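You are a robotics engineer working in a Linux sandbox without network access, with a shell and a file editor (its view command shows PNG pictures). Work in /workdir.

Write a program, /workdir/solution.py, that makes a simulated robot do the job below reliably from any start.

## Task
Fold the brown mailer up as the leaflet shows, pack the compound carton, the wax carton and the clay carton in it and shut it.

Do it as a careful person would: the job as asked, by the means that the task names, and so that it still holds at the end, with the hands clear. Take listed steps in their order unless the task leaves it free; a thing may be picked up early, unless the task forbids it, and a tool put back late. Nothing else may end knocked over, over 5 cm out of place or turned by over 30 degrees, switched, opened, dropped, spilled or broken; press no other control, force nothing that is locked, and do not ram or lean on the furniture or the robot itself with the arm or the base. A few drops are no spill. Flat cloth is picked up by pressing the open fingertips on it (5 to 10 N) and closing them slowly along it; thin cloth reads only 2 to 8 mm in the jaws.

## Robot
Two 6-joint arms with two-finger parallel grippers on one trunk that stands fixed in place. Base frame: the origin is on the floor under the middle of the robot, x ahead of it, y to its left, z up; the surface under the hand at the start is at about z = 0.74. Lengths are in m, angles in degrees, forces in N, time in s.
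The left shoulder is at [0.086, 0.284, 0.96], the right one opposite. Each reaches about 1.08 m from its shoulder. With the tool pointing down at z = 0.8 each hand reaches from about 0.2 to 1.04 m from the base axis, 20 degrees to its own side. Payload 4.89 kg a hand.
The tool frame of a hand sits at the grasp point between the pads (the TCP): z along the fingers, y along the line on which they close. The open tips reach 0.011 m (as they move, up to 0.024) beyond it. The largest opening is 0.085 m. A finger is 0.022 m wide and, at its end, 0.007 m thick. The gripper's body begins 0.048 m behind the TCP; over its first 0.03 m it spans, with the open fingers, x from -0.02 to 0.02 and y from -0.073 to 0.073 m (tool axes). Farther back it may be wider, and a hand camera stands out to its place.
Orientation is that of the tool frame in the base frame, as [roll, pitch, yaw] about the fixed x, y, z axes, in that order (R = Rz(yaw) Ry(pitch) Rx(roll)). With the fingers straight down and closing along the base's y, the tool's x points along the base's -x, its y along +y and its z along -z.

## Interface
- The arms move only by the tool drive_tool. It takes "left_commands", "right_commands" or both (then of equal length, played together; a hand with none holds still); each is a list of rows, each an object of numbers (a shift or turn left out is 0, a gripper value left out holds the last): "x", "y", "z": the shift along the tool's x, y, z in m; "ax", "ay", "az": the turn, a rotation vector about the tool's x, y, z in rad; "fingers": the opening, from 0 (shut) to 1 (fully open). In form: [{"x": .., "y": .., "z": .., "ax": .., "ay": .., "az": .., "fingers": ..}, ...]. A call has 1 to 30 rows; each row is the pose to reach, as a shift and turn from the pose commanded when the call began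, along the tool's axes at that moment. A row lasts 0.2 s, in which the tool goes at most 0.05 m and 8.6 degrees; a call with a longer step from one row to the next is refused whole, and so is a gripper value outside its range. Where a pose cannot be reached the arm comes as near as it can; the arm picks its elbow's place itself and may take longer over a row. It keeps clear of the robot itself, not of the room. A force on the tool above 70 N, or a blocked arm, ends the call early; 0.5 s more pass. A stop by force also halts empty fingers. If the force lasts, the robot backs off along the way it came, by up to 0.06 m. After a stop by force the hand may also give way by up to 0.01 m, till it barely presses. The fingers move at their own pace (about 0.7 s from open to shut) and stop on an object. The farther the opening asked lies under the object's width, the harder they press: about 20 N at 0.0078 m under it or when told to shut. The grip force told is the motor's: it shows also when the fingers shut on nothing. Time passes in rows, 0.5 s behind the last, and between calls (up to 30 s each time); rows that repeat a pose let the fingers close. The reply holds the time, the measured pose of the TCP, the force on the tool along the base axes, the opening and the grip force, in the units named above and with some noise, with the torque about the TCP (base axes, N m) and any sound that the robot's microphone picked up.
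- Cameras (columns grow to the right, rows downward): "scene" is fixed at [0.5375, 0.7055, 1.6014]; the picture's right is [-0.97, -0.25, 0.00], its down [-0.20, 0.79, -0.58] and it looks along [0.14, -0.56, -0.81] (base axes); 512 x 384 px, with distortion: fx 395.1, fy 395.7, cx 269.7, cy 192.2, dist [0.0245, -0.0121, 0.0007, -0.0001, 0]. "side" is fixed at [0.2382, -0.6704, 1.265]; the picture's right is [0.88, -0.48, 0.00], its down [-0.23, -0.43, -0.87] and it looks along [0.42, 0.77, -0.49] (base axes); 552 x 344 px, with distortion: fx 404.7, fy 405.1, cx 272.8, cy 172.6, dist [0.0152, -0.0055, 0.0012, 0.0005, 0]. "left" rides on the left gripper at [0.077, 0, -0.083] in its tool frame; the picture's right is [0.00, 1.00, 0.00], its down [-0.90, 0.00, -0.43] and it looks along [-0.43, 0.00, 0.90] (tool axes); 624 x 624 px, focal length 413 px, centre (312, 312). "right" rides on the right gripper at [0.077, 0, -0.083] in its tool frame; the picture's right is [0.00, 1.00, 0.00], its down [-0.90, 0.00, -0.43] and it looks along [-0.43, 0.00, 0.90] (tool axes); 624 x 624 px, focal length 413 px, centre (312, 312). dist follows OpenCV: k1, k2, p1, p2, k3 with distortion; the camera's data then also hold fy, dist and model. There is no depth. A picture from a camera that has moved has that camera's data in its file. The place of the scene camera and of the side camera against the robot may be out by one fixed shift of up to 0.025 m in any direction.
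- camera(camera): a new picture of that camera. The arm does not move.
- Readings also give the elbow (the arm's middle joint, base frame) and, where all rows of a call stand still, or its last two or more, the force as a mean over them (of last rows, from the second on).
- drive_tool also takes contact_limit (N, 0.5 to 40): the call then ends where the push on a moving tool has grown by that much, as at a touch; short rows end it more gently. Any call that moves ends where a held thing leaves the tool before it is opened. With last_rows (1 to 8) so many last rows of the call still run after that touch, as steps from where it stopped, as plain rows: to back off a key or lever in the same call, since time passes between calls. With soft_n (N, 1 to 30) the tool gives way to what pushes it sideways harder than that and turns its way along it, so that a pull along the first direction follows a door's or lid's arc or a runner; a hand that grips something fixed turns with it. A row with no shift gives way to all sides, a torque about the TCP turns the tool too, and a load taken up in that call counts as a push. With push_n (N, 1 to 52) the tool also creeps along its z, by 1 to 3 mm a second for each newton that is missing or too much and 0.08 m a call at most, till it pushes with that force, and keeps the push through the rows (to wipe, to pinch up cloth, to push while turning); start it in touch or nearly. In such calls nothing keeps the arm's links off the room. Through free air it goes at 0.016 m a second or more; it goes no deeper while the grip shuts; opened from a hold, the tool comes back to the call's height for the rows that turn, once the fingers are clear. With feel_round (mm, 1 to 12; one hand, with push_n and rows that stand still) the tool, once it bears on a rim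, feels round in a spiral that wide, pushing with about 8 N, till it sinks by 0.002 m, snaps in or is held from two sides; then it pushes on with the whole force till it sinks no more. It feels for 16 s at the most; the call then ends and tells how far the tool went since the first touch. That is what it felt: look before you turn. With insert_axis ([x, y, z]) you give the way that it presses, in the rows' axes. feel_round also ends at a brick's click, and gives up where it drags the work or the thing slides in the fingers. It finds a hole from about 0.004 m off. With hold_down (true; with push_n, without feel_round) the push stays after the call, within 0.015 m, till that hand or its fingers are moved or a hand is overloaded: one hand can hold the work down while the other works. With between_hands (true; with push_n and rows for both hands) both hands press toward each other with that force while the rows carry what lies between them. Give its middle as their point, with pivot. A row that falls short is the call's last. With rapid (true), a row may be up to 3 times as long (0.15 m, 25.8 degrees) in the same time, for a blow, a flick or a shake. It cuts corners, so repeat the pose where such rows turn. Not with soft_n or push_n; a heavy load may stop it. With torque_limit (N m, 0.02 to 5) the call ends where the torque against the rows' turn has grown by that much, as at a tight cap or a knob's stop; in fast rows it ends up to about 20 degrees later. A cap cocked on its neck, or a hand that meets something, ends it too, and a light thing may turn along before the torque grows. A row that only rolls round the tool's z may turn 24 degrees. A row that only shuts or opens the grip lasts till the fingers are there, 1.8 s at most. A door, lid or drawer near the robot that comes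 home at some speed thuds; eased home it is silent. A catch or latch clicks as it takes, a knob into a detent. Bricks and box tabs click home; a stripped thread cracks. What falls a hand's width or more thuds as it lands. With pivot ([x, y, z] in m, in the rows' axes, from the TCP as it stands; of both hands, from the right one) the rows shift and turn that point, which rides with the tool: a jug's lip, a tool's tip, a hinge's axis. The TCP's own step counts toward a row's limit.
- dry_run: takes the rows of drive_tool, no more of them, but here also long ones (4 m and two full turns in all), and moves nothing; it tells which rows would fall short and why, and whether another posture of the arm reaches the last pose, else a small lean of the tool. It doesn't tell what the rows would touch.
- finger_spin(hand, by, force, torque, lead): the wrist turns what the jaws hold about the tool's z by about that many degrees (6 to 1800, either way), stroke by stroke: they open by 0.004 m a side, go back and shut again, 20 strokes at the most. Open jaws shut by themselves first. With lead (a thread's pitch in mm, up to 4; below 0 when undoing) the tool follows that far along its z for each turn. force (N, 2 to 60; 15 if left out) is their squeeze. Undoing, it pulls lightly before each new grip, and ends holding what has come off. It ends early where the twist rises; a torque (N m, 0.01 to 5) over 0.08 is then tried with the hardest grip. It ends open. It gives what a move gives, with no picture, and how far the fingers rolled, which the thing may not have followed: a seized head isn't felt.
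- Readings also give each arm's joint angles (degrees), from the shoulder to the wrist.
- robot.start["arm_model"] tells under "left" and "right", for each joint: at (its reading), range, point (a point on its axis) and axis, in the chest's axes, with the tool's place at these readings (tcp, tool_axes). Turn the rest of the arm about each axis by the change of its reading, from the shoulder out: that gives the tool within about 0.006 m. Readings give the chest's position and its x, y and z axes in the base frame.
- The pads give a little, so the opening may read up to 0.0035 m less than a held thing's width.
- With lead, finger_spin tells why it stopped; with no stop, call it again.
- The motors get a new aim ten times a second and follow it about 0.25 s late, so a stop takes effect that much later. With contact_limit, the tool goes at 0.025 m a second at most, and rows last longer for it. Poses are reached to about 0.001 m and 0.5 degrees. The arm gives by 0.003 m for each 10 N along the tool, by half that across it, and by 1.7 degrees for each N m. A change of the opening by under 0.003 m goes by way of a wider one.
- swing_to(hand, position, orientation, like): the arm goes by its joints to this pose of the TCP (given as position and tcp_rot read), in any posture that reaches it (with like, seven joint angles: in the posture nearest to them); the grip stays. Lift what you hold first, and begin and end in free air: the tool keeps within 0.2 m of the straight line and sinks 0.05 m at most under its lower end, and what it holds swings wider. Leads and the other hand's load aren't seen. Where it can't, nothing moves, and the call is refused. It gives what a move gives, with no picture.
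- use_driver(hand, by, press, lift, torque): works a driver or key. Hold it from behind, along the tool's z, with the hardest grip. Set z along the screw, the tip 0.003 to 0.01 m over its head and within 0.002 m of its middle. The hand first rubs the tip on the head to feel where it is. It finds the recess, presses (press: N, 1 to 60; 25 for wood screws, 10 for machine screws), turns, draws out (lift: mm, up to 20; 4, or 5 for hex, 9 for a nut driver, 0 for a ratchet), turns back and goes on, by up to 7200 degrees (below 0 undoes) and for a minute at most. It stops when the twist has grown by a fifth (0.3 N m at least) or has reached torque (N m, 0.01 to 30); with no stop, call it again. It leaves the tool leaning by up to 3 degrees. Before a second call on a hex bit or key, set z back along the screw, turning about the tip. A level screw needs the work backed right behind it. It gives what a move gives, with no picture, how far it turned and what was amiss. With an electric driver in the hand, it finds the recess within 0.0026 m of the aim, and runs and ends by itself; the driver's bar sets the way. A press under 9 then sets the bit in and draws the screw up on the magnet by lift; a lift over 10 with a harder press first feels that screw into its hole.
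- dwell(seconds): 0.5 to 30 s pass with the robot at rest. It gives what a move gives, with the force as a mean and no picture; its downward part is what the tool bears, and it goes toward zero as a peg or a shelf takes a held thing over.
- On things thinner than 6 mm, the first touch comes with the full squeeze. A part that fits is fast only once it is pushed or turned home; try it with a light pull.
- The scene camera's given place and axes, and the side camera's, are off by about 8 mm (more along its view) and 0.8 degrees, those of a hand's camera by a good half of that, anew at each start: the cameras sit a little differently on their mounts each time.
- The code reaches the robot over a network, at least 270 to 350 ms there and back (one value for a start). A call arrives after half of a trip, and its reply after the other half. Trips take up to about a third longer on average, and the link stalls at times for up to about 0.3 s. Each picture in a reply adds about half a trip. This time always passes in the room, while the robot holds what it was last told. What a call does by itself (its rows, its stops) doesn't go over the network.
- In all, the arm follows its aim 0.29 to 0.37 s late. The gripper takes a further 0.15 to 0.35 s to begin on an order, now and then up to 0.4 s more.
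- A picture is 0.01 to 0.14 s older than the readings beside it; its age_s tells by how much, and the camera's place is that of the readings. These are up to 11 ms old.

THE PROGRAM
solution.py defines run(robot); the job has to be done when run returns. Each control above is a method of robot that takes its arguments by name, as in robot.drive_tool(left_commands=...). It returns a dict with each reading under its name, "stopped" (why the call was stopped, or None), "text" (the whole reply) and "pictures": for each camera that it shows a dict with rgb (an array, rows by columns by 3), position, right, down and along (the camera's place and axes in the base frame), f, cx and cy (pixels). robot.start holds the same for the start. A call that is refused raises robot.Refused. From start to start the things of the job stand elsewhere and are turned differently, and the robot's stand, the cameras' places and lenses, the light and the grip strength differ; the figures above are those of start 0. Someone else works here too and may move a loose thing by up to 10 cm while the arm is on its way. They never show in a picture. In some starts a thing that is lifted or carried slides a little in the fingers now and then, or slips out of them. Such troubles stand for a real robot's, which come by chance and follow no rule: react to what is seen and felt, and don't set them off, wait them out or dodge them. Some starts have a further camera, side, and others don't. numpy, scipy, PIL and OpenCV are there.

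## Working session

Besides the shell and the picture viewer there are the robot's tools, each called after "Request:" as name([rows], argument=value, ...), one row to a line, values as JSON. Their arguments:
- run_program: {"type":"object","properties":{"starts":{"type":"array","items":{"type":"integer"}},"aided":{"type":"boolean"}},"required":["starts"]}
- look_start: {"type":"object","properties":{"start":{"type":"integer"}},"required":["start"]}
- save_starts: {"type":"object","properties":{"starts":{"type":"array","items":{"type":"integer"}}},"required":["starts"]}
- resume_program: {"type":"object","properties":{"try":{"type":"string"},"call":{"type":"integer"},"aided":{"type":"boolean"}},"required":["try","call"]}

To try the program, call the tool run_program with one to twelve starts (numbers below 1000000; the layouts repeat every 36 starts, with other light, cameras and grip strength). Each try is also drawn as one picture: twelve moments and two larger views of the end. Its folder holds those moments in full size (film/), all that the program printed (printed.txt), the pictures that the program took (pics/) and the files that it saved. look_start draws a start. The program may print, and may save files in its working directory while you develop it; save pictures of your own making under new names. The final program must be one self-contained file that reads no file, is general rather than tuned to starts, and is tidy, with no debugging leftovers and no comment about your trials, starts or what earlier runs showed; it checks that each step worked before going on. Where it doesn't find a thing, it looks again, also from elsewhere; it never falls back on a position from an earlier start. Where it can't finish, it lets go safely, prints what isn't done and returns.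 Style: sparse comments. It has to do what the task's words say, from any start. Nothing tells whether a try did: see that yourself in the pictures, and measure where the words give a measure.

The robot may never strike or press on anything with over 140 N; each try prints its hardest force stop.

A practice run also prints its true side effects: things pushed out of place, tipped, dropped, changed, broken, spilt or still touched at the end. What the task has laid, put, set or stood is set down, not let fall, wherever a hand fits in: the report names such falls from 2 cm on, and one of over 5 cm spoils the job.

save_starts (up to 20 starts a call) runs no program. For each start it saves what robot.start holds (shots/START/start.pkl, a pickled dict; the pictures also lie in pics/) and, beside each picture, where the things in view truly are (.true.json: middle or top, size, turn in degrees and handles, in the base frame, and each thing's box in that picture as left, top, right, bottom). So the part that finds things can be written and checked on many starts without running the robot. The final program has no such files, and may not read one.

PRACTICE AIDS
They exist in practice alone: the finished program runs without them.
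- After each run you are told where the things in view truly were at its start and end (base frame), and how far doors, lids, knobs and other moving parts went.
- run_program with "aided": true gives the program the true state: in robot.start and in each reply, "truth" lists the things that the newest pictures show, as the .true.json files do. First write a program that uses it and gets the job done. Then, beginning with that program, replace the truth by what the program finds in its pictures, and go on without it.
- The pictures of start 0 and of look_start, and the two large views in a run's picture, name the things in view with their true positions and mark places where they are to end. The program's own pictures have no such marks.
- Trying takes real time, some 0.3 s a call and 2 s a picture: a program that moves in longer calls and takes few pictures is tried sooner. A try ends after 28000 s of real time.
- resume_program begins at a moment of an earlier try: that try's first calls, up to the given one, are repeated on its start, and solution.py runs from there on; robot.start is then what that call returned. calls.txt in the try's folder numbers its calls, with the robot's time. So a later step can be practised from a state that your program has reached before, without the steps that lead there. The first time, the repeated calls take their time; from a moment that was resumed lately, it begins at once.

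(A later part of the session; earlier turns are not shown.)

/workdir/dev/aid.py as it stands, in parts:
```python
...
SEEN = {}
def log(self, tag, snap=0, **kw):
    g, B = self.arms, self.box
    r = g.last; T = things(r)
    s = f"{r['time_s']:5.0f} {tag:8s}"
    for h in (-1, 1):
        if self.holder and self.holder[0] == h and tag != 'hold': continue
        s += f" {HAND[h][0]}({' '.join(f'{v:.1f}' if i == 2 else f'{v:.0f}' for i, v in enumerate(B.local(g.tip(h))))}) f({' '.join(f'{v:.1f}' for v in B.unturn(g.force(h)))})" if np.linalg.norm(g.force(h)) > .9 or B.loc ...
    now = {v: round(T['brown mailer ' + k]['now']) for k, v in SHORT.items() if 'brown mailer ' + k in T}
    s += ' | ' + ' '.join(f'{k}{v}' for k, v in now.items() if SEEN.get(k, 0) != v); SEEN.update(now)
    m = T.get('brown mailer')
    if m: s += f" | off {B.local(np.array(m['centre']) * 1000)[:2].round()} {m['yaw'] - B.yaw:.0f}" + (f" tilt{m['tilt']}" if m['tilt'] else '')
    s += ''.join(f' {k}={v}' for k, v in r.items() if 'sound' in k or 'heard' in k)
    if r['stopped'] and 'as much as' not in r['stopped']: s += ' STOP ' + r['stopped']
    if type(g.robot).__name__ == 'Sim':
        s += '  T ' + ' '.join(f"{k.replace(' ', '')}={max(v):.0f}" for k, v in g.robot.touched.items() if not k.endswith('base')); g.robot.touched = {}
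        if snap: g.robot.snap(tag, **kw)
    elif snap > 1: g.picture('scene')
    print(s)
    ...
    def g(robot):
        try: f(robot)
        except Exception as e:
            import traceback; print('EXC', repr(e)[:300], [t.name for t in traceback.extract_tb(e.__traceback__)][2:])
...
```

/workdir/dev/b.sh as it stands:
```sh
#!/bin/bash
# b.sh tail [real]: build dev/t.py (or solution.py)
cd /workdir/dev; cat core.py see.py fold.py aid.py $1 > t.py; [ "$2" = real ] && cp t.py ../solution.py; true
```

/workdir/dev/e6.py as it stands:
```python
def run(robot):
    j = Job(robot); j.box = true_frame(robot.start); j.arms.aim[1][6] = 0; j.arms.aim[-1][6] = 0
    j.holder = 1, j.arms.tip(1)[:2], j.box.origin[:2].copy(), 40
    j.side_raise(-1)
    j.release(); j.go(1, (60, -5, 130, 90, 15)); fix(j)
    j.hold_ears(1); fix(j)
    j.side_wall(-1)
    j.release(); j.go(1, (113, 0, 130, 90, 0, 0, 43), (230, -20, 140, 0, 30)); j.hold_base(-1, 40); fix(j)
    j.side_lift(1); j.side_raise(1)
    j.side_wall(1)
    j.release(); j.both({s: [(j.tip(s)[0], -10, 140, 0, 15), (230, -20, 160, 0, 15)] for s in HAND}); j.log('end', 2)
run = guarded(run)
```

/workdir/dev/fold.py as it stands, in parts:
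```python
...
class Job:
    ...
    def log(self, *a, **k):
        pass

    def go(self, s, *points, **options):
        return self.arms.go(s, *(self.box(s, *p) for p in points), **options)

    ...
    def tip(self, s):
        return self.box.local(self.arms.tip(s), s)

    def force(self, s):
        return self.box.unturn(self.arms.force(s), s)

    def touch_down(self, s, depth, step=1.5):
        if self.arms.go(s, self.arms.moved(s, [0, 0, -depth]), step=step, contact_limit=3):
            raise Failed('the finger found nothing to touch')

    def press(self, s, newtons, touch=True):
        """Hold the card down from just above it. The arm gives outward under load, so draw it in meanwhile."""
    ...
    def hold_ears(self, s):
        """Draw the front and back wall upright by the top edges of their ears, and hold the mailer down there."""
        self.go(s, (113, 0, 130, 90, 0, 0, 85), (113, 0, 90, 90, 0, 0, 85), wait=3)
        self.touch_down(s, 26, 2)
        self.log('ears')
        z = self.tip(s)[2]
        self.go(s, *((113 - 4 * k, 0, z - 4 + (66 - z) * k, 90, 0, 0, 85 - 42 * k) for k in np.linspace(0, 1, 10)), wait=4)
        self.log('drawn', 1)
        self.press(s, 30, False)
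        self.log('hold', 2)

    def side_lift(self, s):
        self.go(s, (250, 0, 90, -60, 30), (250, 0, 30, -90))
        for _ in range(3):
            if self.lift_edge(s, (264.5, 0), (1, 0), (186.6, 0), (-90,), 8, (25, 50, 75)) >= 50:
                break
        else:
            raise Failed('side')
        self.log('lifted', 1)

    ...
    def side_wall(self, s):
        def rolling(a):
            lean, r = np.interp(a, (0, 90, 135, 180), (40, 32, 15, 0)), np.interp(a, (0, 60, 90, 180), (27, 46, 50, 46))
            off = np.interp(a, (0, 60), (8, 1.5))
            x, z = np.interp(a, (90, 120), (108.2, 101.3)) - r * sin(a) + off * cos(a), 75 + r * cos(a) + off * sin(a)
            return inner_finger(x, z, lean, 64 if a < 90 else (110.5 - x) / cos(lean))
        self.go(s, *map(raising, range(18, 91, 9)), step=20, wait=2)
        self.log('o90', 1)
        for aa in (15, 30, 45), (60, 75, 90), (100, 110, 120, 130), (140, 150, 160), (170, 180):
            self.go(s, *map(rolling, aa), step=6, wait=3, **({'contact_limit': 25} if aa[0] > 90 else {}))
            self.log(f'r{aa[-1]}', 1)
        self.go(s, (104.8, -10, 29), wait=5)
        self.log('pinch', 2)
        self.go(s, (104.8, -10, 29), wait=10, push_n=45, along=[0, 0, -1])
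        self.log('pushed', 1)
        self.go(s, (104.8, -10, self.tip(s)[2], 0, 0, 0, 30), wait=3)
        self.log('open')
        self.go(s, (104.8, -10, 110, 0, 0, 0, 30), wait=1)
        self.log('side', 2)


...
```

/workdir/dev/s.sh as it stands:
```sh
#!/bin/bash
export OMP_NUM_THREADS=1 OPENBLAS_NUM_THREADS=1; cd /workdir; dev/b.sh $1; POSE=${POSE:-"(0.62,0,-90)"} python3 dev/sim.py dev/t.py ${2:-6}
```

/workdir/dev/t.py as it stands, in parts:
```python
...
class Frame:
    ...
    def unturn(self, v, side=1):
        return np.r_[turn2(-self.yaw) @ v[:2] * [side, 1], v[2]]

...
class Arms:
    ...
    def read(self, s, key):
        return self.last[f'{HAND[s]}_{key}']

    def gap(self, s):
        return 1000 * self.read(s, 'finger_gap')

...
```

```bash
cd /workdir; head -14 runs/013_start6/printed.txt | cut -c1-200; grep -n . runs/013_start6/calls.txt | sed -n '1,30p' | tr '\n' ';'; ls runs/013_start6/pics runs/013_start6/film | tr '\n' ' '
```

```text
  222 o90      l(-142 -11 80.7) f(-0.8 -0.3 1.3) | F73 B71 lfe81 rfe80 lbe79 rbe79 lO64 lT10 lI64 | off [0. 0.] 0
  224 back     l(-236 -11 23.6) f(0.2 -0.4 -0.8) | lO28 lT1 lI35 | off [0. 0.] 0
  233 ears     l(-236 -10 23.2) f(0.5 -1.0 0.3) r(112 -0 80.2) f(-0.6 -0.1 1.3) |  | off [0. 0.] 0
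  271 drawn    l(-236 -10 23.3) f(-0.1 0.1 0.1) r(109 0 65.3) f(0.6 0.4 6.2) | F90 B90 rfe84 rbe82 lO14 | off [0. 0.] 0
  274 hold     l(-237 -8 23.5) f(-0.1 -0.0 -0.1) r(109 0 43.5) f(-0.4 -1.3 20.9) | F92 B92 lO0 lT2 lI38 | off [-0.  2.] 0
      fix [-0.4  2.5] 0.0
  278 o90      l(-138 -10 82.3) f(-0.8 0.8 1.0) | lfe89 lbe88 lO64 rO1 lT9 lI67 | off [0. 0.] 0
  281 r45      l(-107 -10 88.4) f(-0.6 -0.3 0.8) | lfe90 lbe89 lO84 lT7 lI56 | off [0. 0.] 0
  284 r90      l(-85 -10 60.3) f(-0.3 0.8 1.8) | lbe90 lO90 lT12 lI85 | off [0. 0.] 0
  287 r130     l(-87 -11 37.7) f(0.2 0.4 1.9) | F91 lT11 lI121 | off [0. 0.] 0
  290 r160     l(-96 -11 30.7) f(3.9 -2.1 3.5) | lT19 lI137 | off [0. 0.] 0 STOP stopped in row 6 (left hand): the held thing left the tool; the commanded pose is now the measured one
  292 r180     l(-103 -10 30.0) f(9.7 -1.0 0.1) | lT44 lI128 | off [-1.  1.] 0 tilt1
  294 pinch    l(-106 -10 29.4) f(-1.4 -1.9 -0.1) | lT57 lI122 | off [-1.  1.] 0 tilt1
  298 pushed   l(-106 -9 24.8) f(-7.7 -9.5 35.8) | lT60 lI119 | off [-1.  1.] 0
1:1 3.0 s drive_tool;2:2 5.1 s drive_tool;3:3 7.1 s drive_tool;4:4 8.7 s drive_tool;5:5 12.4 s drive_tool;6:6 13.9 s drive_tool;7:7 16.3 s drive_tool;8:8 18.4 s drive_tool;9:9 21.4 s drive_tool;10:10 23.0 s drive_tool;11:11 25.2 s drive_tool;12:12 28.0 s drive_tool;13:13 30.4 s drive_tool;14:14 33.0 s drive_tool;15:15 35.5 s drive_tool;16:16 38.1 s drive_tool;17:17 40.7 s drive_tool;18:18 42.5 s drive_tool;19:19 48.4 s drive_tool;20:20 50.6 s drive_tool;21:21 52.7 s drive_tool;22:22 55.3 s drive_tool;23:23 59.5 s drive_tool;24:24 61.5 s drive_tool;25:25 63.9 s drive_tool;26:26 66.0 s drive_tool;27:27 69.0 s drive_tool;28:28 70.7 s drive_tool;29:29 73.0 s drive_tool;30:30 75.0 s drive_tool;runs/013_start6/film: 00_0s.png 01_25s.png 02_41s.png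 03_69s.png 04_96s.png 05_117s.png 06_150s.png 07_189s.png 08_271s.png 09_301s.png 10_355s.png 11_384s.png  runs/013_start6/pics: 116_scene.json 116_scene.png 125_scene.json 125_scene.png 129_scene.json 129_scene.png 156_scene.json 156_scene.png 160_scene.json 160_scene.png 163_scene.json 163_scene.png 
```

```bash
cd /workdir; sed -n '78,100p' runs/013_start6/calls.txt | tr '\n' ';'; python3 - <<'E'
import cv2,numpy as np
ims=[cv2.resize(cv2.imread(f'/workdir/runs/013_start6/{f}.png')[110:300,150:340] if 'pics' in f else (lambda i:i[int(110*i.shape[0]/384):int(300*i.shape[0]/384),int(150*i.shape[0]/384):int(340*i.shape[0]/384)])(cv2.imread(f'/workdir/runs/013_start6/{f}.png')),(480,480),interpolation=cv2.INTER_CUBIC) for f in ('film/08_271s','pics/116_scene','pics/125_scene')]
cv2.imwrite('dev/m.png',np.hstack(ims))
E
```

```text
78 221.8 s drive_tool;79 224.5 s drive_tool;80 226.5 s drive_tool;81 228.0 s drive_tool;82 230.2 s drive_tool;83 232.6 s drive_tool;84 270.9 s drive_tool;85 274.4 s drive_tool;86 274.8 s camera;87 278.1 s drive_tool;88 281.1 s drive_tool;89 284.3 s drive_tool;90 287.1 s drive_tool;91 289.6 s drive_tool;92 291.5 s drive_tool;93 294.0 s drive_tool;94 294.4 s camera;95 297.7 s drive_tool;96 299.5 s drive_tool;97 301.0 s drive_tool;98 301.4 s camera;99 303.5 s drive_tool;100 307.2 s drive_tool;
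```

View /workdir/dev/m.png

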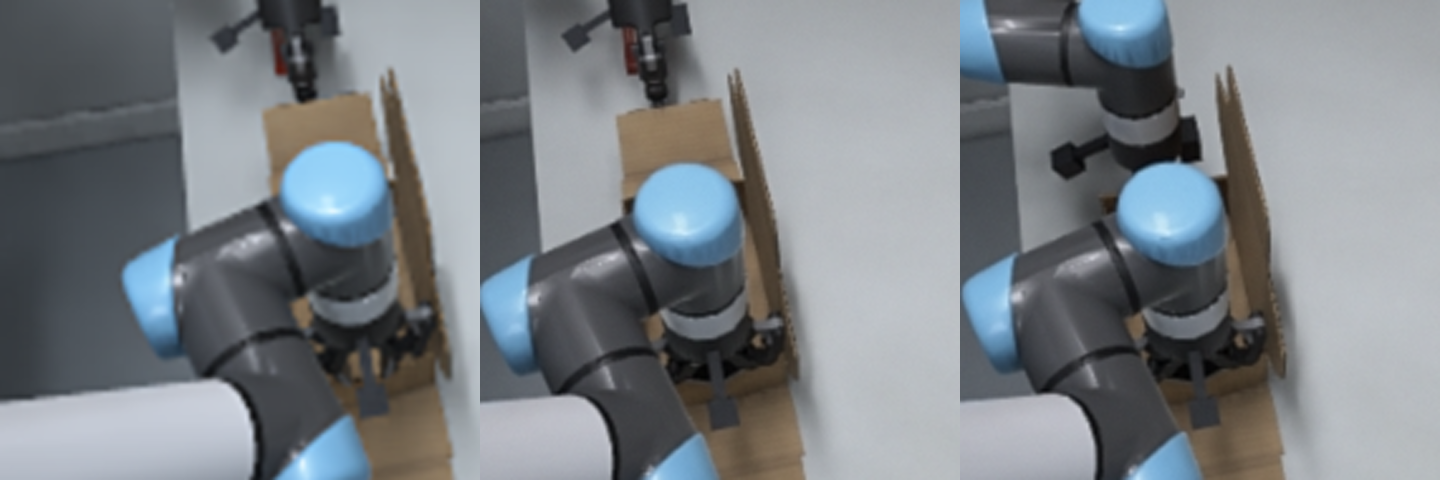

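```bash
cd /workdir/dev
python3 - <<'E'
s=open('fold.py').read()
a=s.index("        self.go(s, (113, 0, 130, 90, 0, 0, 85), (113, 0, 90"); b=s.index("    def side_lift")
s=s[:a]+'''        self.go(s, (113, 0, 130, 90, 0, 0, 85), (113, 0, 90, 90, 0, 0, 85), wait=3)
        for opening, low in (50, 65), (62, 68):
            self.go(s, (113, 0, 88, 90, 0, 0, 85), wait=2)
            self.touch_down(s, 26, 2)
            self.log('ears')
            z = self.tip(s)[2] - 3
            self.go(s, (113, 0, z, 90, 0, 0, 85), *((113 - 3 * k, 0, z + (low - z) * k, 90, 0, 0, 85 + (opening - 85) * k) for k in (.35, .7, 1)), wait=3)
            self.log('drawn', 1)
            if opening == 50:
                self.go(s, (110, 0, 88, 90, 0, 0, opening))
        self.press(s, 25, False)
        self.log('hold', 2)

'''+s[b:]
a=s.index("        for aa in (15, 30, 45)"); b=s.index("        self.log('side', 2)")
s=s[:a]+'''        for aa in (15, 30, 45, 60, 75, 90), (100, 110, 120, 130), (140, 150, 160), (170, 180):
            if not self.go(s, *map(rolling, aa), step=6, wait=2):
                self.go(s, rolling(aa[-1]), step=6, wait=2)
            self.log(f'r{aa[-1]}', 1)
        for _ in range(2):
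            if self.go(s, (104.8, -10, 12, 0, 0, 0, 10.7), step=4, wait=2):
                break
        self.log('down', 2)
        self.go(s, (104.8, -10, 12, 0, 0, 0, 10.7), wait=8, push_n=40, along=[0, 0, -1])
        self.log('pushed', 1)
        self.go(s, (104.8, -10, self.tip(s)[2] + 15, 0, 0, 0, 10.7), (104.8, -10, self.tip(s)[2] + 15, 0, 0, 0, 30), wait=3)
        self.log('open')
        self.go(s, (104.8, -10, 110, 0, 0, 0, 30), wait=2)
'''+s[b:]
open('fold.py','w').write(s)
s=open('aid.py').read()
s=s.replace("    if r['stopped'] and","    if 'click' in r['text']: s += ' CLICK ' + str([l for l in r['text'].split('\\n') if 'click' in l])\n    if r['stopped'] and")
s=s.replace("""f({' '.join(f'{v:.1f}' for v in B.unturn(g.force(h)))})\"""","""f({' '.join(f'{v:.1f}' for v in B.unturn(g.force(h)))})\" + (f' g{g.gap(h):.1f}' if g.gap(h) > 2 else '')""")
s=s.replace("' STOP ' + r['stopped']","' STOP ' + r['stopped'][:60]")
open('aid.py','w').write(s)
s=open('e6.py').read()
s=s.replace("(113, 0, 130, 90, 0, 0, 43)","(113, 0, 130, 90, 0, 0, 62)")
s=s.replace("    j.side_wall(-1)\n","    j.side_wall(-1)\n    if SEEN.get('lO', 0) < 80: return\n")
open('e6.py','w').write(s)
E
LOAD=ears SAVE=side ./s.sh e6.py | cut -c1-150 | head -20; ./b.sh e6.py real
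```

```text
  165 o90      l(-142 -10 81.9) f(-1.4 -0.4 1.7) g64.5 | F72 B70 lfe87 rfe86 lbe84 rbe85 lO66 lT9 lI59 | off [0. 0.] 0  T l*:leftinnerwall=2 l:leftinn
  167 back     l(-236 -10 23.8) f(0.0 0.0 -0.0) | lO29 lT1 lI33 | off [0. 0.] 0  T l:leftinnerwall=3 l*:leftinnerwall=1
  173 ears     l(-236 -10 23.8) f(0.3 -0.0 0.2) r(113 0 80.5) f(0.1 0.3 0.6) g85.5 | lfe86 rbe84 lT0 | off [0. 0.] 0  T r:rightbackear=3 r:rightfronte
  174 drawn    l(-236 -10 23.8) f(0.0 0.0 -0.0) r(109 1 73.6) f(0.4 -6.6 26.2) g49.5 | F86 B84 rfe92 rbe90 | off [0. 1.] 0  T r:rightbackear=21 r:righ
  177 ears     l(-236 -10 23.8) f(-0.0 -0.1 -0.2) r(113 -0 76.0) f(0.2 0.2 0.6) g85.5 | F85 B83 rfe88 lbe83 rbe87 | off [0. 1.] 0  T r:rightfrontear=4
  179 drawn    l(-236 -10 23.8) f(0.0 0.0 -0.0) r(110 1 71.9) f(0.8 0.1 12.3) g63.7 | F91 B91 Lid-2 rfe92 rbe92 lO17 | off [0. 1.] 0  T r:rightbackear
  181 hold     l(-237 -9 23.8) f(0.0 0.0 -0.0) r(110 1 71.3) f(0.2 1.1 24.9) g64.5 | F92 lfe87 rfe91 lbe85 rbe91 lI32 | off [-0.  2.] 0  T r:rightfron
      fix [-0.4  2. ] 0.0
  184 o90      l(-139 -10 81.6) f(-1.1 -0.1 0.5) g64.3 | B92 Lid-4 lfe90 lbe90 lO80 lT4 lI39 | off [0. 0.] 0  T r:rightfrontear=13 r*:rightlidwing=1 r
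  188 r90      l(-85 -10 61.0) f(-2.5 0.0 3.2) g65.3 | lO85 lT12 lI88 | off [ 1. -0.] 0  T l:leftinnerwall=2 r:rightfrontear=13 r*:rightlidwing=1 r:ri
  190 r130     l(-87 -10 39.2) f(-1.7 -0.0 4.4) g51.1 | lO86 lT11 lI121 | off [ 1. -0.] 0  T l:leftouterwall=5 l:leftinnerwall=2 r:rightfrontear=13 r*
  191 r160     l(-96 -10 29.9) f(3.4 0.2 0.9) g27.9 | Lid-3 lO90 lT12 lI144 lW-2 | off [0. 0.] 0  T l:leftouterwall=8 l:leftinnerwall=9 r:rightfrontea
  192 r180     l(-103 -10 28.3) f(4.8 0.1 -1.2) g12.2 | rbe90 lO91 lT36 lI139 | off [0. 0.] 0  T l:leftinnerwall=6 r:rightfrontear=12 r*:rightlidwing=
  194 down     l(-104 -10 12.4) f(2.0 0.3 2.0) g12.0 | rbe89 lT39 lI137 lW-1 | off [0. 0.] 0  T l:leftouterwall=2 l:leftinnerwall=3 r:rightfrontear=12
      !! 193.6 left hand body geom 1 touches left wall top 2.4N
  196 pushed   l(-104 -8 7.1) f(-4.6 -4.8 39.8) g13.0 | rfe90 lO89 lT78 lI100 lW0 | off [0. 0.] 0  T l:leftouterwall=7 l:leftinnerwall=2 r:rightfronte
  197 open     l(-105 -12 9.0) f(1.2 0.1 0.3) g30.5 | Lid-4 lT79 lI92 | off [0. 0.] 0 sound=click CLICK ['click']  T l:leftouterwall=6 l*:leftwalltop=
  198 side     l(-106 -12 96.8) f(0.0 0.0 -0.0) g30.1 | lI89 | off [0. 0.] 0  T l:leftinnerwall=3 r:rightfrontear=13 r*:rightlidwing=1 r:rightbackear=
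  210 hold     l(-45 -5 5.2) f(0.9 0.9 40.0) r(230 -20 140.0) f(0.0 0.0 -0.0) | F91 Lid0 rfe88 rbe86 lI88 | off [2. 3.] 1  T r:rightfrontear=12 r*:rig
      fix [2.1 3.3] 1.0
```

```bash
cd /workdir; ls dev runs; wc -l dev/*.py solution.py
```

```text
dev:
aid.py
b.sh
core.py
e1.py
e2.py
e3.py
e4.py
e5.py
e6.py
ears.state
fold.py
geo.py
lib0.py
m.png
maps.py
mont.py
s.sh
see.py
side.state
sim.py
t.py
walls.state

runs:
003_start0
004_start6
005_start6
006_start24
006_start31
006_start32
006_start6
007_start6
008_start6
009_start6
010_start42
010_start6
011_start42
011_start6
012_start6
013_start6
   47 dev/aid.py
  160 dev/core.py
   38 dev/e1.py
    5 dev/e2.py
    7 dev/e3.py
    4 dev/e4.py
   11 dev/e5.py
   13 dev/e6.py
  243 dev/fold.py
   24 dev/geo.py
  108 dev/lib0.py
   20 dev/maps.py
   20 dev/mont.py
    0 dev/see.py
  312 dev/sim.py
  463 dev/t.py
  463 solution.py
 1938 total
```

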